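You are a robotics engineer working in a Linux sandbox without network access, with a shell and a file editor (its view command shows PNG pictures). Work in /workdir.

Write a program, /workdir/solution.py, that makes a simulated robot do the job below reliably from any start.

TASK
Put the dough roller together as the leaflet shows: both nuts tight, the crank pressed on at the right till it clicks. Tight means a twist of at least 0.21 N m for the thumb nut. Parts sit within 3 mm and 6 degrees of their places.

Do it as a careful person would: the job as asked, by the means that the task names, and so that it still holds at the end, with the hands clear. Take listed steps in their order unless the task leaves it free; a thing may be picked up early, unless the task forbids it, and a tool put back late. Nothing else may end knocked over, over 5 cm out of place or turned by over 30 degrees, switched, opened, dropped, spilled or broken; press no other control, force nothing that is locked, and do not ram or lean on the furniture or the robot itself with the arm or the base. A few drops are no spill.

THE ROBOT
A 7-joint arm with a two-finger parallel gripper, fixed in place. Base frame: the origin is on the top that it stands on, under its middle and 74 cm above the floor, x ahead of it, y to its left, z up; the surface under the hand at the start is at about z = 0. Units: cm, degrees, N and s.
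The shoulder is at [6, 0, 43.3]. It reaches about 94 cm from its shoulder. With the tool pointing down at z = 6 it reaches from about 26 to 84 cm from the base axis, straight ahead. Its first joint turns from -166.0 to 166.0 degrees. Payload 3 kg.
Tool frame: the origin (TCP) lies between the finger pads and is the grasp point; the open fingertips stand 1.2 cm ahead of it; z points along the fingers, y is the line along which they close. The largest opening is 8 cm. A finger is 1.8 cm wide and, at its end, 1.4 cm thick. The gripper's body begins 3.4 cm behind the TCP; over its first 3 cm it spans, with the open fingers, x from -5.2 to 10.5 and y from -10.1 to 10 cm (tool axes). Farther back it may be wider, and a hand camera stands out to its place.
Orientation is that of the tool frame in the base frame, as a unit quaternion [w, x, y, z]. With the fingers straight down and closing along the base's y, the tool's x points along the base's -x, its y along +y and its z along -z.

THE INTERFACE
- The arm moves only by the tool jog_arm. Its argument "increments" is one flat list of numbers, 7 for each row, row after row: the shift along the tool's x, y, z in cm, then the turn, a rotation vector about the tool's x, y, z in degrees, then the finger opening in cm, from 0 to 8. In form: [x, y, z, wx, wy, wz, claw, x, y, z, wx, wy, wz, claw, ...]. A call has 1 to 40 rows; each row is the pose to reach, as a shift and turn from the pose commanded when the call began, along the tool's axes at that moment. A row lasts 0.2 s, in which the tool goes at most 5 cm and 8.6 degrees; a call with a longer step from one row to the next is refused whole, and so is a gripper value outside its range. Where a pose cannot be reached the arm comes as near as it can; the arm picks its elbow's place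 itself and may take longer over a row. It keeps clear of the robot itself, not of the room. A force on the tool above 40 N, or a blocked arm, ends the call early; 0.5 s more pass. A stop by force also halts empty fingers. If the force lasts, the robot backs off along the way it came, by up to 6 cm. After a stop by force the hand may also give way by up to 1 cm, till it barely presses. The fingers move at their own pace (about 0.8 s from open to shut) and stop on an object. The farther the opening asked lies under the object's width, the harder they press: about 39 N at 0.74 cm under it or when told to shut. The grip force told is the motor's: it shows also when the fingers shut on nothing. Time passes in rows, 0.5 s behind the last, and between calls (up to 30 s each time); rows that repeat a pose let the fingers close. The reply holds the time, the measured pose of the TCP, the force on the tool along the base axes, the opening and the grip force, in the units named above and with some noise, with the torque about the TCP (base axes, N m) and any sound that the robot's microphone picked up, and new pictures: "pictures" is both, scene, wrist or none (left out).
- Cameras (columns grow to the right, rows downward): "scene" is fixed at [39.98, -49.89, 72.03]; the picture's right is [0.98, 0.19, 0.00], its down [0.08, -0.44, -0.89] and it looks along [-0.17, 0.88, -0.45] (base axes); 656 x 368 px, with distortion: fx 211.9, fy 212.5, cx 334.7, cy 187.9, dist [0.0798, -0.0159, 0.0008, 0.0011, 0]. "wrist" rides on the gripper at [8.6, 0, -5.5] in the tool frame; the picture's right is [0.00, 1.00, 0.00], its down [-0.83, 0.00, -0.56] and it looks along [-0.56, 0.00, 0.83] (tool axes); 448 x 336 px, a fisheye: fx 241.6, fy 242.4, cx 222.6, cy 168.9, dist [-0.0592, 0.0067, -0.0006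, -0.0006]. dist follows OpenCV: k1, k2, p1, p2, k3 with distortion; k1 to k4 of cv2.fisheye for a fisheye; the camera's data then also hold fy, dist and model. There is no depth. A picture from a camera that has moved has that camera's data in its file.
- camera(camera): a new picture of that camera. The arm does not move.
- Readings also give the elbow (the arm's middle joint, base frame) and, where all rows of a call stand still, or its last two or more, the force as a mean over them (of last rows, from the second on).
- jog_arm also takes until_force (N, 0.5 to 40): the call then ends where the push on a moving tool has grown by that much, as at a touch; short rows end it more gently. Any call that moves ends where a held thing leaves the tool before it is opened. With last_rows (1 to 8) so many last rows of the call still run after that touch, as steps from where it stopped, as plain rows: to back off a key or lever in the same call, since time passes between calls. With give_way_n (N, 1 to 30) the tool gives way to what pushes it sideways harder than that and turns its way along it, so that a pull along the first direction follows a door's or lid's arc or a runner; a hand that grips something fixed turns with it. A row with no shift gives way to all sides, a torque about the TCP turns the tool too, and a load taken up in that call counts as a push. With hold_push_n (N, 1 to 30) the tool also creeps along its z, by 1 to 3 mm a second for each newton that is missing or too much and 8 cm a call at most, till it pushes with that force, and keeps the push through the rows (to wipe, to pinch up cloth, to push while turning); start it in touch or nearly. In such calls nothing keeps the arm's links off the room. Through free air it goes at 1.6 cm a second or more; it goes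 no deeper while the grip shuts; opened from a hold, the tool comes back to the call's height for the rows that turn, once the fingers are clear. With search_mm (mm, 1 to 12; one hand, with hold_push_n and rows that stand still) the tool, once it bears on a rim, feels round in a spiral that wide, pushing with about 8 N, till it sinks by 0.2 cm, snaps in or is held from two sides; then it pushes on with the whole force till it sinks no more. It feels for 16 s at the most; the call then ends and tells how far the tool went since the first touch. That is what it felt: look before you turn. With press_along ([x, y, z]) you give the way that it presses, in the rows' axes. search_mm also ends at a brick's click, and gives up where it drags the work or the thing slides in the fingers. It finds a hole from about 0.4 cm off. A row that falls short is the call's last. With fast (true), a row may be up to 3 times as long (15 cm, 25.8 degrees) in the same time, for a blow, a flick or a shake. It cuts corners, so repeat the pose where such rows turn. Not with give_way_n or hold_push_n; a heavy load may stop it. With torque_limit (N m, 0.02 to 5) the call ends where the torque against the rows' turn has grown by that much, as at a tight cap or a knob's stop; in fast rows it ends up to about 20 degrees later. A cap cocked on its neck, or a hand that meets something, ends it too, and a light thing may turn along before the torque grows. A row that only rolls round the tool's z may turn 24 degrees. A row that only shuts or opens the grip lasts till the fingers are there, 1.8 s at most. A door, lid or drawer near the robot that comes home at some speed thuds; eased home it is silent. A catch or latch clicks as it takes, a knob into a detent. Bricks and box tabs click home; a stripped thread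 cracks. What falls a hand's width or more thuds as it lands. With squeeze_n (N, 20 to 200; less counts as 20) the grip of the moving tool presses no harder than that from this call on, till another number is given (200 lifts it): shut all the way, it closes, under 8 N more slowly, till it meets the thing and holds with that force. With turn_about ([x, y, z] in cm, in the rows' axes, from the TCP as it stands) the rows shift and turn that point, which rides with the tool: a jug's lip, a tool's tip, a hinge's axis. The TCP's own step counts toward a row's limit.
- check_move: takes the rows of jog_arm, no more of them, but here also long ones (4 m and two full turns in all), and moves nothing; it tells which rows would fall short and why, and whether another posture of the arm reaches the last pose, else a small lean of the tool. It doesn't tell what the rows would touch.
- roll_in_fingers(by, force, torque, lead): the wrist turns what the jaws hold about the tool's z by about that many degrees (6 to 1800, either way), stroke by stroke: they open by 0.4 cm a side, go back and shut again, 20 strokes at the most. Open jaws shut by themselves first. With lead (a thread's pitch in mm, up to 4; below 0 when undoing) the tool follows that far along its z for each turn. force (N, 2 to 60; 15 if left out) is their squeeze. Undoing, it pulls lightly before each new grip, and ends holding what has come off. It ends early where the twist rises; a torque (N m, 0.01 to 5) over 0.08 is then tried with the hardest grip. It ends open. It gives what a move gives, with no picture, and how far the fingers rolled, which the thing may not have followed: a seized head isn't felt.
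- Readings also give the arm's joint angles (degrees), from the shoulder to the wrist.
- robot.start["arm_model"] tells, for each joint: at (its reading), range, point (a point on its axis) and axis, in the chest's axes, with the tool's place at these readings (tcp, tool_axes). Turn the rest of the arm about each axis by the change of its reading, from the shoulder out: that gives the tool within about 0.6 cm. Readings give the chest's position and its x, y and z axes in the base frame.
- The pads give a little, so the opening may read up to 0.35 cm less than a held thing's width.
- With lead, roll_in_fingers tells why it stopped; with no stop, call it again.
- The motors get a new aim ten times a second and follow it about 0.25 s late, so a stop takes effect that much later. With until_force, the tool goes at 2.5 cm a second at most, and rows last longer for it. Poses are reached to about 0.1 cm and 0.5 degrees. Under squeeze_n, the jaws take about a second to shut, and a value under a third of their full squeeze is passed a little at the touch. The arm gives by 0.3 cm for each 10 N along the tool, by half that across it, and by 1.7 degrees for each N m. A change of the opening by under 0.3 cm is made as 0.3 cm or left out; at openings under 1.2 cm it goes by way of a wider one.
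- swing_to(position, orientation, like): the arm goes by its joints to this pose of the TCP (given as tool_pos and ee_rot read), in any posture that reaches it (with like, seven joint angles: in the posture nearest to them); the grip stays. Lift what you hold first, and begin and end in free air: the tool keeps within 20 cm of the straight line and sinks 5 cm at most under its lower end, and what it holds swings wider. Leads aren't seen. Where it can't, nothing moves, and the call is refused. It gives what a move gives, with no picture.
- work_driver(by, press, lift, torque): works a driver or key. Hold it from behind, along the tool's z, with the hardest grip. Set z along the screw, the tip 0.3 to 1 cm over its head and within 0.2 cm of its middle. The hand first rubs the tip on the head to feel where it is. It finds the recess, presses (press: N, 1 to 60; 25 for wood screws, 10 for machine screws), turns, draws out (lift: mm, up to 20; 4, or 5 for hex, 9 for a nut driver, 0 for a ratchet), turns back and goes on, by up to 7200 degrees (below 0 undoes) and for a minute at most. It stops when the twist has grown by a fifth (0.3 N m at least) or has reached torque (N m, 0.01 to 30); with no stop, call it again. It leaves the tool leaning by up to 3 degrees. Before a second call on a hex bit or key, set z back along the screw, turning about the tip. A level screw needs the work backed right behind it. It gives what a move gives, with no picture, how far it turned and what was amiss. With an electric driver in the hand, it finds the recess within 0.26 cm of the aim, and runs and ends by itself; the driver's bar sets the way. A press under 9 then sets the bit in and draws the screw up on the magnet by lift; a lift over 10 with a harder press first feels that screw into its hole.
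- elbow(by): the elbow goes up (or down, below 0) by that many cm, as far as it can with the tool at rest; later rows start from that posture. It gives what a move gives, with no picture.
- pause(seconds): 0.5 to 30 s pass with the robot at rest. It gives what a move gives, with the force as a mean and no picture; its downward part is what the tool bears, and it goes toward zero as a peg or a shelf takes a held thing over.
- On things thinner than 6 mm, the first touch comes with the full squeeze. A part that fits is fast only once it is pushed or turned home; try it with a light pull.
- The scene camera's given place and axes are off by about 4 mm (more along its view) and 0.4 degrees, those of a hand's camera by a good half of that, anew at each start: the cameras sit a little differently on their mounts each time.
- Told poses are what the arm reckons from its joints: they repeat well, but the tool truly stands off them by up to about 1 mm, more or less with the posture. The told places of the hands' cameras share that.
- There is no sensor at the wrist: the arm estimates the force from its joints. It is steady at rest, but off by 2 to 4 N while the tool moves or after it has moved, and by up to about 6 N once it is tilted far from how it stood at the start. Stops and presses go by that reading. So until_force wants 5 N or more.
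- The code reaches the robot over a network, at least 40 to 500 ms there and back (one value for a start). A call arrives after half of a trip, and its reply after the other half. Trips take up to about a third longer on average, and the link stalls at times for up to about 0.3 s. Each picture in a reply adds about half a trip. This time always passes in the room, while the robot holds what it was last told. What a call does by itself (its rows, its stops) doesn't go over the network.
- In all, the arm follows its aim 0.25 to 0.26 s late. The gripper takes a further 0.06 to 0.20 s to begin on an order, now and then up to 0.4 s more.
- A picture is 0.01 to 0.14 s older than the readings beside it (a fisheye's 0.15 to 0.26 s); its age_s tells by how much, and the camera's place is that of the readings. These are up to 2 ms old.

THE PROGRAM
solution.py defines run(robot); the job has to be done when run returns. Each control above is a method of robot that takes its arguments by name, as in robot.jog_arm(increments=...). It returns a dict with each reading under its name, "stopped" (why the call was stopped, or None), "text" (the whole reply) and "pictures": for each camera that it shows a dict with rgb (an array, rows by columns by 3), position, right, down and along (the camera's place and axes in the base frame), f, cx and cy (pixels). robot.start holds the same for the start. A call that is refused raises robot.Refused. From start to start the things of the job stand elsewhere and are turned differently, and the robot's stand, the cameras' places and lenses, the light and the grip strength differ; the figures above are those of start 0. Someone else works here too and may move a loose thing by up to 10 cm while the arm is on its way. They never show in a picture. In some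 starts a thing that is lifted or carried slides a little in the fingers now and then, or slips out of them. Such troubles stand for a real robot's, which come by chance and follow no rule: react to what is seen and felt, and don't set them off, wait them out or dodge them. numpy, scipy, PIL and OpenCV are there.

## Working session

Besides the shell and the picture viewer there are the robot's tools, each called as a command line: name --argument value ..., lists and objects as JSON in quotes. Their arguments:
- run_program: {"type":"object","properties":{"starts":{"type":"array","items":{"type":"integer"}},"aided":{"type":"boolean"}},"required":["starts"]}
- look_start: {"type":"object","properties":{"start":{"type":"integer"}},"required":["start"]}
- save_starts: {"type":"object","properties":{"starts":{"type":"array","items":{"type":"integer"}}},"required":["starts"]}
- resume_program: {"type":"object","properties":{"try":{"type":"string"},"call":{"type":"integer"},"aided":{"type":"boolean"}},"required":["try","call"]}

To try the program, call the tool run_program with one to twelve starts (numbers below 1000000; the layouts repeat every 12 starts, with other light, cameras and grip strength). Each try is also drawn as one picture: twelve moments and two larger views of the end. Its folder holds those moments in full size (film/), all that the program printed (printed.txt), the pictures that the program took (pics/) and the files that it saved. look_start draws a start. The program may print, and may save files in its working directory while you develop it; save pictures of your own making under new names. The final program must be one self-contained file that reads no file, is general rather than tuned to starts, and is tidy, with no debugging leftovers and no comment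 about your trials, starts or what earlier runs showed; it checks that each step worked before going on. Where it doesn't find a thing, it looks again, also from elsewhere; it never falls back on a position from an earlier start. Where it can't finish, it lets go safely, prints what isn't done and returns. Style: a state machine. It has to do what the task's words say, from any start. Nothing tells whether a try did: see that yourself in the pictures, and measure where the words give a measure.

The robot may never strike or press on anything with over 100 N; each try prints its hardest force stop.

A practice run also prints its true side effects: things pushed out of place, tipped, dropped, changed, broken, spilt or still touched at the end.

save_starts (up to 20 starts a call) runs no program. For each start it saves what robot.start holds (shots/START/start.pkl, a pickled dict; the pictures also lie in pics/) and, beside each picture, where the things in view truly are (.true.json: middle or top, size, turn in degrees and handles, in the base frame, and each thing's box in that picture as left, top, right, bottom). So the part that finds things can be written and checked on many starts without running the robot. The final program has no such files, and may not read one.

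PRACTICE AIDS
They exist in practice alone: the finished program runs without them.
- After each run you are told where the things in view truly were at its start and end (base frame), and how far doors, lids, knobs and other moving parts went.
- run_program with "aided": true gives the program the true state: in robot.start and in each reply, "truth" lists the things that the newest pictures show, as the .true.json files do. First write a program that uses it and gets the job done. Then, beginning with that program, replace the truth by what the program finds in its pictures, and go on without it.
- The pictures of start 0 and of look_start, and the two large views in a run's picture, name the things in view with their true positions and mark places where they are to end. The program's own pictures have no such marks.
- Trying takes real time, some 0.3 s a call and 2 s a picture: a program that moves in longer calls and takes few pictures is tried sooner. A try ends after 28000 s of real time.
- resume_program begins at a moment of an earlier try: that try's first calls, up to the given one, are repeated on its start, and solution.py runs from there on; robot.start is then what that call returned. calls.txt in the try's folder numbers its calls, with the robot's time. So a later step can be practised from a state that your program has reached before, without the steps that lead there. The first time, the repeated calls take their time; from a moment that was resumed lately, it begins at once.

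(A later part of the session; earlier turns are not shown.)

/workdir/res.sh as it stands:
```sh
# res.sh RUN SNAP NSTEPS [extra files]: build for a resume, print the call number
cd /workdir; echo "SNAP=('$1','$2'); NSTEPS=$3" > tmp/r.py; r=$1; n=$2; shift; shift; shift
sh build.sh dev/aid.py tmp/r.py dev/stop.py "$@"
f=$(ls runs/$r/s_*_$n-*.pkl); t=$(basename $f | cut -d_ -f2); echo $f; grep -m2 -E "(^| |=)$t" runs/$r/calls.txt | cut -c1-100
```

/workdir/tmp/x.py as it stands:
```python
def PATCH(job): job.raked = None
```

```bash
cd /workdir && cat src/40_arm.py
```

```text
# ---------------------------------------------------------------- the arm

def tool_pose(reading):
    w, x, y, z = reading["ee_rot"]
    T = shift(*reading["tool_pos"])
    T[:3, :3] = Rotation.from_quat([x, y, z, w]).as_matrix()
    return T


class Kinematics:
    """The arm's joints as robot.start tells them, kept to postures with the elbow up."""

    MARGIN = 1.5

    def __init__(self, start):
        model = start["arm_model"]
        chest = frame(*start["chest axes"], start["chest position"])
        self.zero = np.array(model["at"])
        self.points, self.axes = apply(chest, model["point"]), unit(model["axis"]) @ chest[:3, :3].T
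        self.tool = chest @ frame(*model["tool_axes"], model["tcp"])
        self.low, self.high = np.array(model["range"]).T + [[self.MARGIN], [-self.MARGIN]]
        self.skew = np.cross(np.eye(3), self.axes[:, None])
        self.shoulder = self.points[1]

    def forward(self, joints):
        """The tool's pose, and a point and the axis of each joint."""
        angle = np.radians(joints - self.zero)[:, None, None]
        turns = np.eye(3) + np.sin(angle) * self.skew + (1 - np.cos(angle)) * (self.skew @ self.skew)
        R, t = np.eye(3), np.zeros(3)
        points, axes = np.empty((7, 3)), np.empty((7, 3))
        for i in range(7):
            points[i], axes[i] = R @ self.points[i] + t, R @ self.axes[i]
            R = R @ turns[i]
            t = points[i] - R @ self.points[i]
        T = shift(*t)
        T[:3, :3] = R
        return T @ self.tool, points, axes

    def track(self, goal, joints, settle=0.0, rounds=40):
        """The joints near these that reach the goal, or None. settle draws the elbow upright."""
        joints = np.array(joints, float)
        for count in range(rounds):
            T, points, axes = self.forward(joints)
            spin = Rotation.from_matrix(goal[:3, :3] @ T[:3, :3].T).as_rotvec()
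            error = np.r_[goal[:3, 3] - T[:3, 3], 30 * spin]
            size = np.linalg.norm(error)
            if size < 0.05 and (count > 8 or not settle):
                return joints
            J = np.vstack([np.cross(axes, T[:3, 3] - points).T, 30 * axes.T])
            solve = J.T @ np.linalg.inv(J @ J.T + (0.05 + 0.3 * min(size, 10)) * np.eye(6))
            drift = -settle * np.radians(joints) * [0, 0, 1, 0, 0.15, 0, 0] * (count < 9)
            change = solve @ error * min(1, 15 / (size + 1e-9)) + drift - solve @ (J @ drift)
            joints = np.clip(joints + np.degrees(change), self.low, self.high)
        return None

    def solve(self, goal):
        """The joints of an upright posture that reaches the goal, or None."""
        to_goal = goal[:3, 3] - 10 * goal[:3, 2] - self.shoulder
        far = np.clip((np.hypot(*to_goal[:2]) - 25) / 55, 0, 1)
        seed = np.array([heading(to_goal), 10 + 55 * far, 0, 150 - 95 * far, 0, 30 + 30 * far, 0])
        home = self.forward(seed)[0]
        roll = heading(home[:3, :2].T @ goal[:3, 0])
        for last in sorted((roll, roll - 360), key=lambda a: abs(a + 45)):
            if self.low[6] - 30 < last < self.high[6] + 30:
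                joints = self.track(goal, np.clip(seed + last * np.eye(7)[6], self.low, self.high), 0.7)
                if joints is not None and abs(joints[2]) < 50 and abs(joints[4]) < 100:
                    return joints
        return None


class Trouble(Exception):
    """Something that the running state cannot mend by itself."""


FAULTS = Trouble, ValueError, IndexError  # the last two come from pictures that show nothing to fit


class Arm:
    """Moves the tool along poses in the base frame and keeps the newest reading."""

    def __init__(self, robot):
        self.robot, self.reading = robot, robot.start
        self.kinematics = Kinematics(robot.start)
        self.mount, self.sounds, self.offsets = np.eye(4), [], []
        self.agree()
        self.aim, self.claw = self.pose, OPEN

    def agree(self):
        """The told places of the tool and of its camera disagree by a steady shift; poses follow the camera's."""
        self.offsets.append(self.reading["pictures"]["wrist"]["position"] - (tool_pose(self.reading) @ CAMERA)[:3, 3])
        self.offset = np.mean(self.offsets, 0)

    @property
    def pose(self):
        return shift(*self.offset) @ tool_pose(self.reading)

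    @property
    def joints(self):
        return np.array(self.reading["joint angles"], float)

    @property
    def width(self):
        return self.reading["grip_width"]

    def call(self, control, aim=None, **arguments):
        """Runs a control; aim is the pose that it commands, where that is known. Returns why it stopped."""
        try:
            self.reading = getattr(self.robot, control)(**arguments)
        except self.robot.Refused as refusal:
            raise Trouble(f"{control} was refused: {refusal}")
        if self.reading.get("heard"):
            self.sounds.append(str(self.reading["heard"]))
            note("heard", self.sounds[-1])
        astray = aim is None or self.reading["stopped"] or np.any(np.greater(apart(aim, self.pose), (0.7, 3.0)))
        self.aim = self.pose if astray else aim
        return self.reading["stopped"]

    def follow(self, poses, claw=None, **options):
        """Runs one row for each pose."""
        self.claw = self.claw if claw is None else float(np.clip(claw, 0, OPEN))
        for first in range(0, len(poses), 40):
            part = poses[first:first + 40]
            rows = np.round([np.r_[as_step(inverse(self.aim) @ T), self.claw] for T in part], 4)
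            if self.call("jog_arm", part[-1], increments=rows.ravel().tolist(), **options):
                break
        return self.reading["stopped"]

    def go(self, goal, claw=None, pace=2.0, **options):
        """A straight move at no more than pace cm a row."""
        return self.follow(line(self.aim, goal, pace), claw, **options)

    def through(self, corners, claw=None, pace=2.0, **options):
        """Straight moves from one pose to the next."""
        legs = [(a, b) for a, b in zip([self.aim] + corners, corners) if max(apart(a, b)) > 0.02]
        poses = [T for a, b in legs for T in line(a, b, pace)]
        return self.follow(poses, claw, **options) if poses else None

    def swing(self, joints, splits=2):
        """Goes by the joints to a posture, in halves where the whole way is refused."""
        goal = self.kinematics.forward(joints)[0]
        x, y, z, w = Rotation.from_matrix(goal[:3, :3]).as_quat()
        try:
            return self.call("swing_to", goal, position=(goal[:3, 3] - self.offset).tolist(),
                             orientation=[w, x, y, z], like=joints.tolist())
        except Trouble:
            if not splits:
                raise
            note("split swing", self.joints, joints)
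            return self.swing((self.joints + joints) / 2, splits - 1) or self.swing(joints, splits - 1)

    def feel(self, way, push, width):
        """Pushes along a way, feels round for the hole where it meets a rim, and goes on till it sinks no more."""
        return self.call("jog_arm", increments=([0.0] * 6 + [self.claw]) * 10, hold_push_n=push, search_mm=width,
                         press_along=(way @ self.aim[:3, :3]).tolist(), until_force=16)

    def wiggle(self, push):
        """Pushes down while it circles and swivels a little, to free what has caught on a ledge."""
        about = shift(*self.aim[:3, 3])
        poses = [about @ shift(0.18 * np.sin(3 * a), 0.18 * np.sin(4 * a)) @ turn(Z, np.sin(2 * a)) @ inverse(about)
                 @ self.aim for a in np.linspace(0, 2 * np.pi, 33)]
        return self.bear(poses, push)

    def bear(self, poses, push):
        """Runs one row for each pose while it keeps pushing down."""
        stopped = self.follow(poses, hold_push_n=push, press_along=(-Z @ self.aim[:3, :3]).tolist())
        self.aim = self.pose
        return stopped

    def grip(self, claw):
        self.follow([self.aim] * 2, claw)

    def roll(self, degrees, torque):
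        """Screws what is between the fingers on or off. They end open, unless it has come off."""
        stopped = self.call("roll_in_fingers", by=degrees, lead=np.sign(degrees) * THREAD_PITCH_MM, torque=torque)
        self.claw = self.width
        return stopped

    def twist(self, degrees):
        """Turns the tool about its z and tells the torque against that turn."""
        self.go(self.aim @ turn(Z, degrees))
        return -np.sign(degrees) * np.dot(self.reading["torque"], self.aim[:3, 2])

    def look(self):
        self.follow([self.aim], pictures="wrist")
        self.agree()
        return View(self.reading["pictures"]["wrist"], self.width, self.mount)


def line(start, goal, pace):
    step = as_step(inverse(start) @ goal)
    count = int(max(np.linalg.norm(step[:3]) / pace, np.linalg.norm(step[3:]) / min(7.0, 6 * pace))) + 1
    return [start @ from_step(step * k / count) for k in range(1, count + 1)]
```

```bash
cd /workdir && cat src/60_job.py
```

```text
# ---------------------------------------------------------------- the job

# How far a fit may stray from what is expected (cm and degrees), and the steps that are searched beyond that.
LYING = [0.3, 0.3, 0.0, 0.0, 0.0, 4.0], {0: (1.8, 0.15), 1: (1.8, 0.15), 5: (6, 3)}
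STANDING = [0.1, 0.1, 0.1, 0.06, 0.06, 0.2], {0: (0.7, 0.14), 1: (0.7, 0.14), 5: (3, 1)}
SEATED = [0.1, 0.1, 0.2, 1.0, 1.0, 1.0], {2: (1.2, 0.2)}
ON_THREAD = [0.1, 0.1, 0.4, 0.3, 0.3, 0.1], {2: (0.8, 0.1)}

# Outlooks over the table: bearing from the base, distance from the robot, height and tilt of the tool.
SURVEY = (-16, 44, 32, 30), (-12, 64, 30, 12), (10, 64, 30, 12), (14, 44, 32, 30)
FARTHER = (32, 46, 38, 25), (0, 36, 32, 15), (-34, 46, 36, 25), (-26, 66, 32, 25), (0, 70, 32, 35), (0, 76, 26, 0)
# Outlooks round a point: shifts away from the robot and to its left, height, tilt and roll of the tool.
ROUND = (0, 0, 6, 20, 0), (6, -6, 0, 0, 70), (4, -3, 0, 0, -80), (8, -2, 0, -15, 170), (3, 0, -2, 43, 0)

MOST_TROUBLES = 8


def outlook(bearing, distance, height, tilt):
    return turn(Z, bearing) @ shift(distance, 0, height) @ turn(Y, tilt) @ DOWN


class Job:
    """A state machine: each state is a method that returns the next one, or raises Trouble."""

    def __init__(self, robot):
        self.arm = Arm(robot)
        self.kinematics = self.arm.kinematics
        self.things, self.steps = [Thing(STAND, np.eye(4))], leaflet_steps()
        self.bearing = heading(self.arm.pose[:3, 3])
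        self.hue = self.base = self.table = None
        self.step = self.thing = self.grip = self.take = self.leave = self.place = self.lands = None
        self.dragged = self.raked = self.held = self.in_hand = self.way_out = self.lost_at = None
        self.troubles = self.jams = 0

    def run(self):
        state = self.find_base
        while state:
            state = self.advance(state)

    def advance(self, state):
        try:
            return state()
        except FAULTS as trouble:
            print(f"Trouble in '{state.__name__}': {trouble}")
            self.troubles += 1
            return self.give_up if self.troubles > MOST_TROUBLES else self.recover

    # ---- what is known

    def others(self, *left_out):
        return [t for t in self.things if t not in left_out and t is not self.held]

    def bodies(self, *left_out):
        bodies = [t.body for t in self.others(*left_out)]
        if self.held and self.held not in left_out:
            bodies.append((self.held.kind.shape, self.arm.pose @ self.in_hand))
        return bodies

    def missing(self):
        counts = {kind: count - sum(t.kind is kind for t in self.things) for kind, count in KIT.items()}
        return {kind: count for kind, count in counts.items() if count > 0}

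    def lacking(self):
        """The missing kinds that the job cannot do without. The rollers mostly hide their rest."""
        return [kind for kind in self.missing() if kind is not REST]

    def centre(self):
        """The middle of the region in which things are looked for."""
        return apply(turn(Z, self.bearing), 54 * X)

    def built(self):
        return [t for t in self.things if t.seated or t is self.base]

    def forget(self, thing, point):
        self.things.remove(thing)
        self.lost_at = point

    def seat(self):
        """The pose in which the part is to end, with the base where it was last seen."""
        return self.base.pose @ self.place

    def planner(self, thing):
        return Planner(self.kinematics, self.things, thing, self.step, self.base.pose)

    def plan(self):
        """The best way to bring a part for the step to its place, or first to a spot of the table."""
        parts, built = [t for t in self.things if t.kind is self.step.kind and not t.seated], Room(self.built())
        in_the_way = [t for t in parts if built.gap(t.kind.shape, [t.pose], 0.5) < 0.5]
        return self.plan_for(in_the_way) or self.plan_for([t for t in parts if t not in in_the_way])

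    def plan_for(self, parts):
        planners, best = [self.planner(t) for t in parts], None
        for planner in planners:
            best = planner.direct(planner.thing.pose, best.cost if best else np.inf) or best
        for planner in planners:
            if best is None or (best.grip.cost > 2.5 and best.lands is None):
                staged = planner.staged(self.table.spots(self.others(planner.thing)))
                best = staged if staged and (best is None or staged.cost < best.cost + 1) else best
        for planner in planners if best is None else ():
            best = planner.cleared(self.table.spots(self.others(planner.thing)))
            best = best or planner.dragged(self.table)
            if best:
                self.troubles += 1
                break
        return best

    def far(self, thing):
        return np.linalg.norm((thing.middle - self.kinematics.shoulder)[:2]) > HANDY

    def plan_raking(self):
        """A plan that borrows the empty roller rest to sweep in a part from afar, or first makes room for that."""
        loose = [t for t in self.others(*self.built()) if t.kind.pinches]
        rest = next((t for t in self.things if t.kind is REST), None)
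        part = next((t for t in loose if t.kind is self.step.kind and self.far(t)), None)
        if rest is None or part is None or any(t.kind in (PLAIN, DRIVE) for t in loose):
            return None
        self.troubles += 1
        near = [t for t in loose if 0 < np.linalg.norm(t.middle - part.middle) < 24]
        plan = len(near) == 1 and self.planner(near[0]).cleared(self.table.spots(self.others(*near)))
        for grip in () if plan else rake_grips():
            stop = self.planner(rest).on_table(rest.pose, grip)
            if stop and self.planner(part).sweep(grip, self.table):
                return Plan(rest, grip, stop, stop, rest.pose, raked=part)
        return plan or None

    # ---- moving and looking

    def must(self, stopped):
        if stopped:
            raise Trouble(stopped)

    def travel(self, joints, claw=None):
        """Brings the hand and its load to a posture, round everything that is known. False if there is no way."""
        arm = self.arm
        load = self.held and (self.held.kind.shape, self.in_hand)
        hand = hand_shape(round(max(claw or 0, arm.width), 1), True)
        nearby = apart(arm.pose, self.kinematics.forward(joints)[0])[0] < 5
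        way = route(self.kinematics, Room(self.others()), arm.joints, joints, hand, load,
                    36 if self.base is None else 0 if nearby or load else 16)
        if way is None:
            return False
        up, across, down = way
        self.way_out = None
        self.must(arm.through(up, pace=1.5) or arm.swing(across))
        self.way_out = arm.aim
        if claw is not None and abs(claw - arm.width) > 0.3:
            arm.grip(claw)
        self.must(arm.through(down, pace=0.5, until_force=10))
        return True

    def go_to(self, stop, claw=None):
        if not self.travel(stop.joints, claw):
            raise Trouble("there is no free way")
        self.way_out = self.arm.aim

    def look(self):
        view = self.arm.look()
        return view if self.hue is None else tint(view, self.hue)

    def tour(self, poses):
        """Views from those of the poses that the hand gets to."""
        views = []
        for pose in poses:
            joints = self.kinematics.solve(pose)
            if joints is not None and self.travel(joints, None if self.held else OPEN):
                views.append(self.look())
                if self.held:
                    views[-1].hand.append((self.held.kind.shape, views[-1].tool @ self.in_hand))
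        return views

    def look_round(self, point, height, outlooks=ROUND):
        """Views of a point from all round. An outlook out of reach is swung about the point toward the robot."""
        about, poses = shift(point[0], point[1]) @ turn(Z, heading(point)), []
        for x, y, z, tilt, roll in outlooks:
            swung = (about @ turn(Y, -back) @ shift(x, y, height + z) @ turn(Y, tilt) @ turn(Z, roll) @ DOWN
                     for back in (0, 18, 32, 45))
            poses += itertools.islice((T for T in swung if self.kinematics.solve(T) is not None), 1)
        return self.tour(poses)

    def overlook(self, outlooks):
        views = self.tour([outlook(self.bearing + aside, *rest) for aside, *rest in outlooks])
        if not views:
            raise Trouble("there is no free way to look over the table")
        return views

    def locate(self, thing, views):
        """Fits a lying thing near its last known pose; tells whether it is there."""
        others = self.bodies(thing, self.held)
        fit = settle([thing.body], views, others, shift(*thing.middle), *LYING)
        match = outline_match(thing.kind.shape, fit.move @ thing.pose, views, others)
        log("locate", thing.kind.name, fit, match)
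        strictness = 0.65 if thing.examined or not thing.kind.pinches else 1.0
        if min(match / 0.18, fit.support / 0.42, (fit.support + match) / 0.72) < strictness:
            return False
        thing.pose = fit.move @ thing.pose
        return True

    def confirm(self, thing, complaint):
        """Looks at a lying thing, and forgets it if it is not there."""
        views = [self.look()]
        if not self.locate(thing, views):
            self.forget(thing, thing.middle)
            raise Trouble(f"the {thing.kind.name} {complaint}")
        thing.pose = right_side_up(thing.kind, thing.pose, views, self.bodies(thing), 8)

    def locate_base(self, views):
        """The same for the base with all that is built on it."""
        x, y = self.base.pose[:2, 3]
        self.move_base(shift(x, y) @ turn(Z, heading(self.base.pose[:, 0])) @ inverse(self.base.pose))
        firm = [t for t in self.built() if t.kind in (BASE, BLOCK, TOP, BAR)]
        fit = settle([t.body for t in firm], views, self.bodies(*firm), self.base.pose @ shift(z=8), *STANDING)
        log("base", "", fit)
        if fit.support < 0.4:
            return False
        self.move_base(fit.move)
        return True

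    def move_base(self, move):
        for thing in self.built():
            thing.pose = move @ thing.pose

    def locate_held(self, view):
        """Finds how the part lies in the fingers."""
        if not self.holding():
            raise Trouble(f"the {self.held.kind.name} has left the fingers")
        pose = in_fingers(self.held.kind.shape, view.tool @ self.in_hand, view, self.bodies(self.held))
        note("moved", as_step(inverse(view.tool) @ pose @ inverse(self.in_hand)))
        self.in_hand = inverse(view.tool) @ pose

    def holding(self):
        return self.arm.width > max(0.5 * self.grip.width, self.grip.width - 0.7)

    def let_go(self, claw):
        self.held.pose = self.arm.pose @ self.in_hand
        self.held = None
        self.arm.aim = self.arm.pose
        self.arm.grip(claw)

    def take_stock(self, views):
        """Forgets the things that the views miss in their places, and looks in them for what is missing."""
        centre = self.centre()
        if not self.locate_base(views):
            whole = machine(self.built(), self.base.pose)
            for found in find(whole, whole.rests, 1, views, self.others(*self.built()), centre, 35):
                pose = min((found.pose @ twin for twin in whole.twins), key=lambda T: apart(T, self.base.pose)[1])
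                self.move_base(pose @ inverse(self.base.pose))
        for thing in self.others(*self.built()):
            if thing.kind not in KIT or self.locate(thing, views):
                continue
            if thing.kind.pinches:
                self.forget(thing, thing.middle)
                continue
            for found in find(thing.kind, thing.kind.rests, 1, views, self.others(thing), centre, 48):
                thing.pose = found.pose
        for kind, count in self.missing().items():
            found = find(kind, kind.rests, count, views, self.others(), centre, 48)
            self.things += [thing for thing in found if kind is LEAFLET or self.table.depth(thing.middle) > -2]

    def check_shelves(self, views):
        """The shelves stand loose in their sockets: the step of one that has been knocked out is open again."""
        for step in self.steps:
            if step.kind is SHELF and step.done and step.repeats < 2:
                shelf = step.part
                fit = refine([shelf.body], views, self.bodies(shelf), shelf.pose, SEATED[0])
                log("shelf", step.name, fit, fit.merit)
                if fit.seen > 100 and fit.merit < 0.45:
                    print(f"The {step.name} has left its place.")
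                    self.forget(shelf, shelf.middle)
                    step.part, step.done, step.repeats = None, False, step.repeats + 1

    # ---- states: getting to know the table

    def find_base(self):
        views = []
        for aside in (0, -28, 28, -56, 56, -84, 84):
            views += self.overlook([(aside, 46, 38, 28)])
            hue = table_hue(views)
            for base in find(BASE, BASE.rests, 1, [tint(v, hue) for v in views], self.things, np.zeros(3), 85):
                self.bearing = heading(base.middle)
                return self.survey
        raise Trouble("the base is not found")

    def survey(self):
        views = self.overlook(SURVEY)
        self.hue = table_hue(views)
        views = [tint(view, self.hue) for view in views]
        for kind, count in self.missing().items():
            self.things += find(kind, kind.rests[:1], count, views, self.things, self.centre(), 48)
        self.base = next((t for t in self.things if t.kind is BASE), None)
        if self.base is None:
            self.things = self.things[:1]
            raise Trouble("the base is not found")
        self.table = Table(views, self.things, self.base.middle)
        close = self.look_round(self.base.middle, 22)
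        marks = [t for t in self.things if t.kind in (BASE, BLOCK, TOP)]
        self.arm.mount, poses = calibrate(close, [t.body for t in marks], self.arm.mount)
        note("mount", as_step(self.arm.mount))
        for thing, pose in zip(marks, poses):
            thing.pose = pose
        for view in views:
            view.remount(self.arm.mount)
        self.base.pose = right_way_round(BASE, self.base.pose, close, self.bodies(self.base))
        self.take_stock(views + close[:1])
        return self.search if self.lacking() else self.choose

    def search(self):
        """Looks over the table anew, then closely at what is new or lost, and farther while something is missing."""
        views, known = self.overlook(SURVEY), list(self.things)
        self.take_stock(views)
        if not self.held:
            self.check_shelves(views)
        points = [self.base.middle if self.lost_at is None else self.lost_at] if self.lacking() else []
        points += [t.middle for t in self.things if t not in known]
        if points:
< truncated lines 317-363 >
...tool = self.thing.pose @ self.grip.pose
        arm.through([shift(*self.take.out * 0.15) @ tool, tool, raised(tool, -0.5)], pace=0.3, until_force=6)
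        if abs(arm.pose[2, 3] - tool[2, 3]) > 0.4:
            raise Trouble(f"the fingers did not meet the {self.thing.kind.name} as they should")
        self.way_out = shift(*stroke + self.leave.out) @ tool
        self.must(arm.bear([arm.aim] * 5 + line(arm.aim, shift(*stroke) @ arm.aim, 0.4), 8))
        self.must(arm.go(self.way_out, pace=1.0))
        arm.grip(OPEN)
        self.thing.pose = self.lands
        self.confirm(self.thing, "did not come along as it should")
        return self.choose

    def pinch(self, out):
        """Comes down on the part from the shift out and shuts the fingers on it."""
        arm, tool = self.arm, self.thing.pose @ self.grip.pose
        self.must(arm.through([shift(*out * 0.8) @ tool, tool], pace=0.4, until_force=8))
        arm.grip(0.0)
        note("width", arm.width, self.grip.width, arm.reading["finger_force"])
        if not -0.45 < arm.width - self.grip.width < 0.25:
            raise Trouble(f"the fingers did not shut on the {self.thing.kind.name} as they should")
        self.held, self.in_hand, self.thing.examined = self.thing, inverse(self.grip.pose), False

    def grasp(self):
        arm, thing = self.arm, self.thing
        at_risk = self.table.depth(thing.middle) < 10 or np.hypot(*thing.middle[:2]) > 75
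        inward = 6 * at_risk * unit((self.base.middle - thing.middle) * (1, 1, 0))
        corners = self.planner(thing).lift(self.grip, self.take.out, inward)
        thing.failed_grips.append(self.grip.pose)
        self.pinch(self.take.out)
        self.way_out = corners[-1]
        self.must(arm.through(corners, pace=0.5, until_force=14))
        self.locate_held(self.look())
        thing.failed_grips.pop()
        return self.rake if self.raked else self.carry

    def rake(self):
        """Sweeps the far part in, stroke by stroke, with the side of the roller rest."""
        arm, part = self.arm, self.raked
        for _ in range(10):
            sweep = self.far(part) and self.planner(part).sweep(Grip(inverse(self.in_hand), arm.width, 0), self.table)
            if not sweep:
                break
            stop, way = sweep
            tool = stop.pose @ inverse(self.in_hand)
            self.go_to(stop)
            self.must(arm.go(tool, pace=0.3, until_force=8))
            self.way_out = shift(*stop.out) @ raised(tool, STROKE, way)
            self.must(arm.through([raised(tool, STROKE + RUN_UP, way), raised(tool, STROKE, way)], pace=0.3, until_force=12))
            part.pose = raised(part.pose, STROKE, way)
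            note("swept", part.middle, way)
            self.confirm(part, "did not come along as it should")
        return self.carry

    def carry(self):
        """Takes the part before its place, or over a spot of the table if it is held unfit for that."""
        planner, grip = self.planner(self.held), Grip(inverse(self.in_hand), self.grip.width, 0)
        slid = np.any(np.greater(apart(grip.pose, self.grip.pose), (0.4, 5)))
        if self.place is not None and self.jams >= 2:
            self.held.failed_grips.append(self.grip.pose)
            self.place = self.leave = None
        elif self.place is not None and (self.troubles or slid):
            self.leave = planner.in_place(grip)
            self.place = self.leave and inverse(self.base.pose) @ self.leave.pose
        elif self.leave and slid:
            self.leave = planner.on_table(self.leave.pose, grip)
        if self.leave is None:
            self.leave = planner.anywhere(grip, self.table.spots(self.others()))
            if self.leave is None:
                raise Trouble(f"there is no place for the {self.held.kind.name}")
            self.lands = self.held.kind.grounded(self.leave.pose)
        self.grip = grip
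        self.go_to(self.leave)
        return self.lay_down if self.place is None else self.align

    def lay_down(self):
        arm, leave = self.arm, self.leave
        self.locate_held(self.look())
        tool = leave.pose @ inverse(self.in_hand)
        arm.through([shift(*leave.out * 0.8) @ tool, tool, raised(tool, -0.2)], pace=0.3, until_force=6)
        self.let_go(leave.claw)
        self.thing.pose, self.jams = self.lands, 0
        self.must(arm.go(self.way_out, pace=1.0))
        self.confirm(self.thing, "does not lie as it was laid")
        return self.choose

    # ---- states: building it in

    def align(self):
        """Lines the part up with its place, both seen in one view."""
        for _ in range(3):
            view = self.look()
            self.locate_held(view)
            if not self.locate_base([view]):
                raise Trouble("the base is not where it was")
            if np.any(np.greater(apart(inverse(self.in_hand), self.grip.pose), (0.5, 6))):
                return self.carry
            before = shift(*self.leave.out) @ self.seat() @ inverse(self.in_hand)
            close = np.all(np.less(apart(before, self.arm.pose), (0.45, 2.5)))
            self.must(self.arm.go(before, pace=0.3, until_force=10))
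            self.way_out = before
            if close:
                break
        return self.press if self.step.kind is CRANK else self.insert

    def left(self):
        """How far the held part still is from its place, along its way."""
        return (self.arm.pose @ self.in_hand - self.seat())[:3, 3] @ unit(self.leave.out)

    def insert(self):
        """Lowers the part into its place, and feels for the way where it catches."""
        arm, short = self.arm, self.leave.short
        for _ in range(4):
            arm.go(raised(arm.aim, (short or -0.3) - self.left()), pace=0.25, until_force=7)
            note("insert", bool(arm.reading["stopped"]), (arm.pose @ self.in_hand - self.seat())[:3, 3], arm.force)
            if self.step.kind is BAR and self.holding() and self.left() < 1.2:
                arm.wiggle(10)
                note("wiggled", (arm.pose @ self.in_hand - self.seat())[:3, 3], arm.force, arm.reading["stopped"])
            if not self.holding():
                self.held = None
                return self.withdraw
            if self.left() > short + self.step.slack:
                view = self.look()
                self.locate_held(view)
                self.locate_base([view])
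            if self.left() < short + self.step.slack:
                self.let_go(self.leave.claw)
                return self.withdraw
            arm.feel(-Z, 6, 4)
            note("felt", (arm.pose @ self.in_hand - self.seat())[:3, 3], arm.force, arm.reading["stopped"])
        self.jams += 1
        raise Trouble(f"the {self.step.name} does not go in")

    def press(self):
        """Pushes the crank on till it clicks, with less force than would shift the machine."""
        arm, way = self.arm, unit(self.leave.out)
        arm.sounds.clear()
        for force in (7, 7, 11, 15):
            arm.go(raised(arm.aim, -0.1 - 0.04 * force - self.left(), way), pace=0.12, until_force=force)
            note("press", (arm.pose @ self.in_hand - self.seat())[:3, 3], arm.force)
            if not self.holding():
                break
            if any(word in sound for sound in arm.sounds for word in ("snap", "click")) and self.left() < 0.5:
                self.let_go(self.leave.claw)
                return self.withdraw
            if self.left() > 1.0:
                arm.feel(-way, 8, 3)
        self.jams += 1
        raise Trouble("the crank does not click on")

    def withdraw(self):
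        arm = self.arm
        arm.grip(self.leave.claw)
        along = unit(self.leave.out)
        self.must(arm.go(raised(arm.aim, (self.way_out - arm.aim)[:3, 3] @ along, along), pace=1.0))
        return self.verify

    def verify(self):
        """Sees that the part sits in its place, from further outlooks if the first leaves a doubt."""
        thing, views, (freedom, spans) = self.thing, [self.look()], SEATED
        guesses = [(np.eye(4), height) for height in {0, self.leave.short}]
        if thing.kind is CRANK:  # it swings round by its weight
            guesses, freedom, spans = [(twin, 0) for twin in CRANK.twins], [0.1] * 3 + [5, 1, 1], {3: (8, 2)}

        def fitted(twin, height):
            pose = raised(self.seat() @ twin, height)
            fit = settle([(thing.kind.shape, pose)], views, self.bodies(thing), pose, freedom, spans)
            return fit, fit.move @ pose, self.seat() @ twin

        thing.pose = self.seat()
        for more in (False, True):
            if more:
                views += self.look_round(thing.middle, 22, ROUND[:3])
                self.locate_base(views)
            fit, pose, seat = max((fitted(*guess) for guess in guesses), key=lambda entry: entry[0].merit)
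            off, height = as_step(inverse(seat) @ pose), (pose - seat)[2, 3]
            log("verify", thing.kind.name, fit, fit.merit)
            if fit.merit > (0.3 if more else 0.5) and np.abs(off[:2]).max() < 0.35 and np.abs(off[4:]).max() < 5:
                if -0.35 - THREAD_LENGTH * (thing.kind is NUT) < height < self.step.slack:
                    thing.pose, thing.seated, self.step.part = seat, True, thing
                    return self.screw if thing.kind is NUT else self.finish_step
                if height > 0 and more and self.troubles < MOST_TROUBLES:
                    thing.pose = pose
                    return self.reseat
        self.forget(thing, thing.middle)
        raise Trouble(f"the {self.step.name} is not in its place")

    def reseat(self):
        """Takes hold again of a part that sticks over its place."""
        planner, height = self.planner(self.thing), (self.thing.pose - self.seat())[2, 3]
        stops = [(grip, planner.into(self.seat(), grip)) for grip in planner.grips(self.seat())[:40]]
        stops = [(grip, stop) for grip, stop in stops if stop and stop.short < height]
        self.troubles += 1
        if not stops:
            raise Trouble(f"the {self.step.name} sticks where the fingers do not get to it")
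        self.grip, self.leave = min(stops, key=lambda entry: entry[0].cost + entry[1].cost)
        self.go_to(self.leave, self.leave.claw + 0.3)
        self.pinch(self.leave.out - height * Z)
        return self.insert

    def screw(self):
        """Rolls the nut down its post till the twist rises."""
        arm, nut = self.arm, self.thing
        bottom = self.base.pose @ self.step.place @ shift(z=-THREAD_LENGTH)
        over = shift(*bottom[:3, 3]) @ shift(z=THREAD_LENGTH + 4.0) @ turn(Z, heading(bottom[:, 3])) @ DOWN
        joints = self.kinematics.solve(over)
        if joints is None or not self.travel(joints, 4.5):
            raise Trouble("there is no free way")
        self.way_out, stopped = over, None
        for _ in range(8):
            view = self.look()
            self.locate_base([view])
            bottom = self.base.pose @ self.step.place @ shift(z=-THREAD_LENGTH)
            fit = settle([nut.body], [view], self.bodies(nut), nut.pose, *ON_THREAD)
            log("nut", "", fit)
            if fit.support < 0.4:
                self.troubles += 1
                self.step.part, nut.seated = None, False
                return self.verify if self.troubles < MOST_TROUBLES else self.give_up
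            nut.pose = fit.move @ nut.pose
            height = nut.pose[2, 3] - bottom[2, 3]
            note("nut height", round(height, 2), stopped, arm.reading["time"])
            if stopped and height < 0.3:
                return self.tighten
            tool = shift(*apply(nut.pose, (0, 0, 1.5)) - over[:3, 3]) @ over
            self.must(arm.go(tool, claw=4.5, pace=0.4, until_force=8))
            if stopped:
                arm.roll(-180, 0.3)
            stopped = arm.roll(int(np.clip(3600 * height / THREAD_PITCH_MM + 540, 540, 1800)), 0.3)
            note("rolled", arm.reading.get("fingers rolled"), arm.pose[:3, 3] - tool[:3, 3])
        raise Trouble("the nut does not run down")

    def tighten(self):
        """Turns on in small steps till the twist, which one reading tells only roughly, is well over tight."""
        arm = self.arm
        arm.go(arm.aim @ turn(Z, -12), claw=4.5)
        idle = np.mean([arm.twist(3) for _ in range(4)])
        arm.grip(0.0)
        twists = [arm.twist(3) - idle for _ in range(3)]
        while np.mean(twists[-3:]) < 2 * TIGHT and len(twists) < 20:
            twists.append(arm.twist(3) - idle)
        note("twists", round(idle, 2), np.array(twists))
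        arm.grip(4.5)
        self.must(arm.go(raised(arm.aim, 4.0), pace=1.0))
        if np.convolve(twists, np.ones(3) / 3, "valid").max() < 1.3 * TIGHT:
            raise Trouble("the nut does not get tight")
        return self.finish_step

    def finish_step(self):
        self.step.done, self.troubles, self.jams, self.lost_at = True, 0, 0, None
        return self.choose

    # ---- states: trouble and the end

    def recover(self):
        """Backs out the way that the hand came, and looks again."""
        arm = self.arm
        if self.held and not self.holding():
            thing, self.held = self.held, None
            if self.place is not None and np.hypot(*(arm.pose @ self.in_hand - self.seat())[:2, 3]) < 1.0:
                return self.withdraw  # it may have slid home
            self.forget(thing, arm.pose[:3, 3])
        if not self.held and arm.claw < arm.width + 0.3 < OPEN:
            arm.grip(max(arm.width, self.grip.width if self.grip else 0) + 1.0)
        arm.go(raised(arm.aim, 3.0) if self.way_out is None else self.way_out, pace=0.5, until_force=15)
        if self.held and self.holding():
            self.locate_held(self.look())
        return self.find_base if self.base is None else self.search

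    def give_up(self):
        try:
            if self.held and self.holding():
                self.place = self.leave = None
                self.carry()()
        except FAULTS as trouble:
            print(f"Trouble in laying down: {trouble}")
        try:
            if self.held:
                self.arm.go(raised(self.arm.aim, 1.3 - self.arm.aim[2, 3]), pace=0.4, until_force=6)
                self.let_go(self.arm.width + 1.0)
            self.rise()
        except FAULTS as trouble:
            print(f"Trouble in letting go: {trouble}")
        print("Not done:", ", ".join(s.name for s in self.steps if not s.done) or "nothing")

    def rise(self):
        self.arm.go(raised(self.arm.aim, max(28 - self.arm.aim[2, 3], 0)), pace=0.5, until_force=10)

    def inspect(self):
        """A last look over the whole, which leaves the hand well clear of it."""
        views = self.overlook(SURVEY)
        if self.locate_base(views):
            self.check_shelves(views)
        if not all(step.done for step in self.steps):
            return self.search
        print("The dough roller is put together: both nuts are tight and the crank has clicked on.")


def run(robot):
    Job(robot).run()
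```

```bash
cd /workdir && sh res.sh 048_start85 017 1 tmp/x.py; cat dev/stop.py; cat final.py
```

```text
runs/048_start85/s_153.4_017-insert.pkl
68 153.4 s jog_arm

_finish = Job.finish_step
LEFT = [NSTEPS]
def finish_step(self):
    nxt = _finish(self); LEFT[0] -= 1
    return nxt if LEFT[0] else None
Job.finish_step = finish_step
import glob, re, ast
text = ''.join(open(f).read() for f in sorted(glob.glob('/workdir/src/[1-6]*.py')))
lines = [l for l in text.split('\n') if not re.match(r'\s*(note|log|log_plan)\(', l)]
text = '\n'.join(lines)
ast.parse(text)
open('/workdir/solution.py', 'w').write(text)
for i, l in enumerate(lines, 1):
    if len(l) > 120: print(i, len(l), l)
```

resume_program --try "048_start85" --call 68

```text
start 85: the program ran to its end; ended at 175 s after 8 calls; force stops 0; side effects: none; picture: runs/051_start85/film.png
truly, at the start (base frame, cm): roller base middle [40.4, -38.3, 6.5], turned -49.0 degrees; bearing block middle [20.3, -31.1, 1.9], turned -24.0 degrees; bearing block middle [20.6, -22.6, 1.9], turned -79.0 degrees; bearing block middle [50.4, -51.6, 1.9], turned -34.0 degrees; bearing block middle [43.1, -63.7, 1.9], turned -52.0 degrees; plain roller middle [29.8, -18.7, 2.3], turned 50.0 degrees; drive roller middle [35.8, -13.0, 2.3], turned -130.0 degrees; dough shelf middle [24.7, -46.2, 3.1], turned -40.0 degrees; top block middle [60.6, -39.3, 0.8], turned -49.0 degrees; dough shelf middle [34.7, -57.3, 3.1], turned -47.0 degrees; top block middle [52.3, -60.3, 0.8], turned -54.0 degrees; tie bar middle [70.5, -51.2, 0.4], turned -43.0 degrees; thumb nut middle [59.4, -61.2, 0.8], turned -74.0 degrees; thumb nut middle [69.9, -43.3, 0.8], turned -41.0 degrees; roller crank middle [49.7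, -70.2, 1.1], turned 29.0 degrees; roller leaflet middle [66.0, -17.7, 13.3], turned -49.0 degrees
truly, at the end (base frame, cm): roller base middle [40.4, -38.3, 6.5], turned -49.0 degrees; bearing block middle [35.1, -32.2, 3.3], turned -51.0 degrees; bearing block middle [20.6, -22.6, 1.9], turned -79.0 degrees; bearing block middle [45.6, -44.5, 3.3], turned -49.0 degrees; bearing block middle [43.1, -63.7, 1.9], turned -52.0 degrees; plain roller middle [29.8, -18.7, 2.3], turned 50.0 degrees; drive roller middle [35.8, -13.0, 2.3], turned -130.0 degrees; dough shelf middle [24.7, -46.2, 3.1], turned -40.0 degrees; top block middle [60.6, -39.3, 0.8], turned -49.0 degrees; dough shelf middle [34.7, -57.3, 3.1], turned -47.0 degrees; top block middle [52.3, -60.3, 0.8], turned -54.0 degrees; tie bar middle [70.5, -51.2, 0.4], turned -43.0 degrees; thumb nut middle [59.4, -61.2, 0.8], turned -74.0 degrees; thumb nut middle [69.9, -43.3, 0.8], turned -41.0 degrees; roller crank middle [49.7, -70.2, 1.1], turned 29.0 degrees; roller rest middle [32.4, -15.6, 0.8], turned -40.0 degrees
resuming /workdir/runs/048_start85/s_153.4_017-insert.pkl
```

```bash
cd /workdir && cat runs/051_start85/log.txt; tail -12 runs/051_start85/moves.txt | cut -c1-400; grep -n -B2 -A3 felt runs/048_start85/log.txt | cut -c1-300
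```

```text
resuming /workdir/runs/048_start85/s_153.4_017-insert.pkl
    insert True [-0.02 -0.05  9.83] [ 0.   0.8 -2.2]
    look 18 t=157
    held sup 0.92 seen 148 merit 0.88 doubt 0.00
    held sup 0.94 seen 127 merit 0.88 doubt 0.08
    moved [-0.   -0.    0.    0.02  0.1   0.06]
    base  sup 0.88 seen 773 [-0.   -0.01  0.08 -0.01 -0.02  0.01] 
    felt [-0.04  0.01  2.7 ] [1.2 1.3 5.7] None
    insert False [-0.11  0.07  3.21] [ 1.6 -0.4 -1.9]
    look 19 t=175
    verify bearing block sup 0.80 seen 64 [ 0.06  0.02 -0.01 -0.23  0.27 -0.49] match 0.72
69 t=156.7 jog_arm {'until_force': 7} [ 33.65 -33.59  13.98] F [ 0.   0.8 -2.2] T [-0.03 -0.04  0.13] w 1.76 27.8  stopped in row 13: the force on the tool changed by as much as was asked; the commanded pose now lies on the row's line, as far along as the tool got
70 t=157.4 jog_arm {'pictures': 'wrist'} [ 33.65 -33.58  13.98] F [ 0.1  0.7 -2.5] T [-0.05 -0.03  0.13] w 1.76 28.2  
71 t=168.2 jog_arm {'hold_push_n': 6, 'search_mm': 4, 'press_along': [-0.0018778910823172262, -0.0006879600983142979, 0.9999980001159936], 'until_force': 16} [ 33.62 -33.5    6.89] F [1.2 1.3 5.7] T [0.3  0.03 0.13] w 1.76 27.8  
72 t=169.6 jog_arm {'until_force': 7} [ 33.56 -33.44   7.41] F [ 1.6 -0.4 -1.9] T [ 0.03  0.   -0.02] w 1.76 27.9  
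73 t=170.8 jog_arm {} [ 33.56 -33.44   7.41] F [ 1.3 -0.6 -1.8] T [ 0.03  0.02 -0.02] w 2.37 0.1  
74 t=171.8 jog_arm {} [ 33.56 -33.44   7.41] F [ 1.2 -0.5 -1.8] T [ 0.02  0.01 -0.02] w 2.37 0.1  
75 t=174.3 jog_arm {} [ 33.56 -33.37  16.78] F [ 0.5 -0.6 -1.3] T [-0.05  0.08 -0.08] w 2.37 0.1  
76 t=175.1 jog_arm {'pictures': 'wrist'} [ 33.56 -33.38  16.76] F [ 0.6 -0.5 -1.5] T [-0.06  0.1  -0.08] w 2.37 0.1  
88-    moved [-0.   -0.   -0.02  0.12  1.03 -0.04]
89-    base  sup 0.89 seen 755 [ 0.01 -0.01  0.09 -0.02 -0.02  0.02] 
90:    felt [0.03 0.06 2.75] [-2.2  2.8  0.8] stopped in row 10: the force on the tool passed its limit at 40 N (the readings are from after the stop); the commanded pose is now the measured one
91-    insert False [0.04 0.08 3.44] [-0.1  0.7 -3.3]
92-    look 19 t=175
93-    verify bearing block sup 0.92 seen 64 [ 0.   -0.03 -0.06  0.01 -0.01  0.09] match 0.83
--
267-    moved [ 0.05  0.   -0.04  0.01 -0.45 -0.  ]
268-    base  sup 0.75 seen 431 [-0.    0.    0.13  0.04 -0.05  0.03] 
269:    felt [-0.03  0.06 -0.01] [ 0.1  0.4 -0.9] stopped in row 10: it sank and bears again, or is held from two sides; the commanded pose is now the measured one
270-    insert True [-0.03  0.06 -0.01] [ 0.5  0.2 -1.1]
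271-    look 61 t=588
272-    verify thumb nut sup 0.91 seen 70 [ 0.02  0.02 -0.01 -0.35  0.27 -0.  ] match 0.81
```

```bash
cd /workdir && python final.py && python tmp/unused.py; wc -l solution.py; sed -n 312,366p src/60_job.py
```

```text
1552 124                     and self.clears(pose, shifts) > 0.6 and table.depth(middle + shifts[-1]) > min(table.depth(middle), 4)):
2021 125             self.must(arm.through([raised(tool, STROKE + RUN_UP, way), raised(tool, STROKE, way)], pace=0.3, until_force=12))
once []
attrs never loaded set()
undefined set()
2262 solution.py
        if not self.held:
            self.check_shelves(views)
        points = [self.base.middle if self.lost_at is None else self.lost_at] if self.lacking() else []
        points += [t.middle for t in self.things if t not in known]
        if points:
            views += self.look_round(points[0], 18)
            self.take_stock(views)
            for thing in [t for t in self.things if t not in known and t.kind.pinches]:
                thing.pose = find_tumbled(thing.kind, views, self.others(thing), self.table, thing.middle, thing.pose)
            for kind in [kind for kind in self.lacking() if kind.pinches]:
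                pose = find_tumbled(kind, views, self.others(), self.table, points[0])
                self.things += [] if pose is None else [Thing(kind, pose)]
            for thing in self.things:
                thing.examined = thing not in known
        if self.lacking():
            self.take_stock(views + self.tour([outlook(self.bearing + aside, *rest) for aside, *rest in FARTHER]))
        return self.carry if self.held else self.choose

    # ---- states: bringing a part

    def choose(self):
        """Takes up the first open step of the leaflet and plans it."""
        self.step = next((s for s in self.steps if not s.done), None)
        if self.step is None:
            return self.inspect
        if self.troubles > MOST_TROUBLES:
            return self.give_up
        if self.step.part:
            self.thing = self.step.part
            return self.screw
        plan = self.plan()
        if plan is None or (plan.dragged and self.troubles > 3):
            plan = self.plan_raking() or plan
        if plan is None:
            raise Trouble(f"no {self.step.kind.name} is {'found' if self.step.kind in self.missing() else 'in reach'}")
        log_plan(self.step, plan)
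        self.thing, self.grip, self.take, self.leave = plan.thing, plan.grip, plan.take, plan.leave
        self.lands, self.dragged, self.raked = plan.lands, plan.dragged, plan.raked
        self.place = inverse(self.base.pose) @ plan.leave.pose if plan.lands is None else None
        return self.approach

    def approach(self):
        self.go_to(self.take, self.take.claw)
        self.confirm(self.thing, "is not where it was")
        if np.any(np.greater(apart(self.thing.pose, self.take.pose), (0.8, 20))):
            return self.choose
        return self.drag if self.dragged else self.grasp

    def drag(self):
        """Presses on the part and draws it over the table."""
        arm, stroke = self.arm, (self.lands - self.take.pose)[:3, 3]
        tool = self.thing.pose @ self.grip.pose
        arm.through([shift(*self.take.out * 0.15) @ tool, tool, raised(tool, -0.5)], pace=0.3, until_force=6)
        if abs(arm.pose[2, 3] - tool[2, 3]) > 0.4:
            raise Trouble(f"the fingers did not meet the {self.thing.kind.name} as they should")
```

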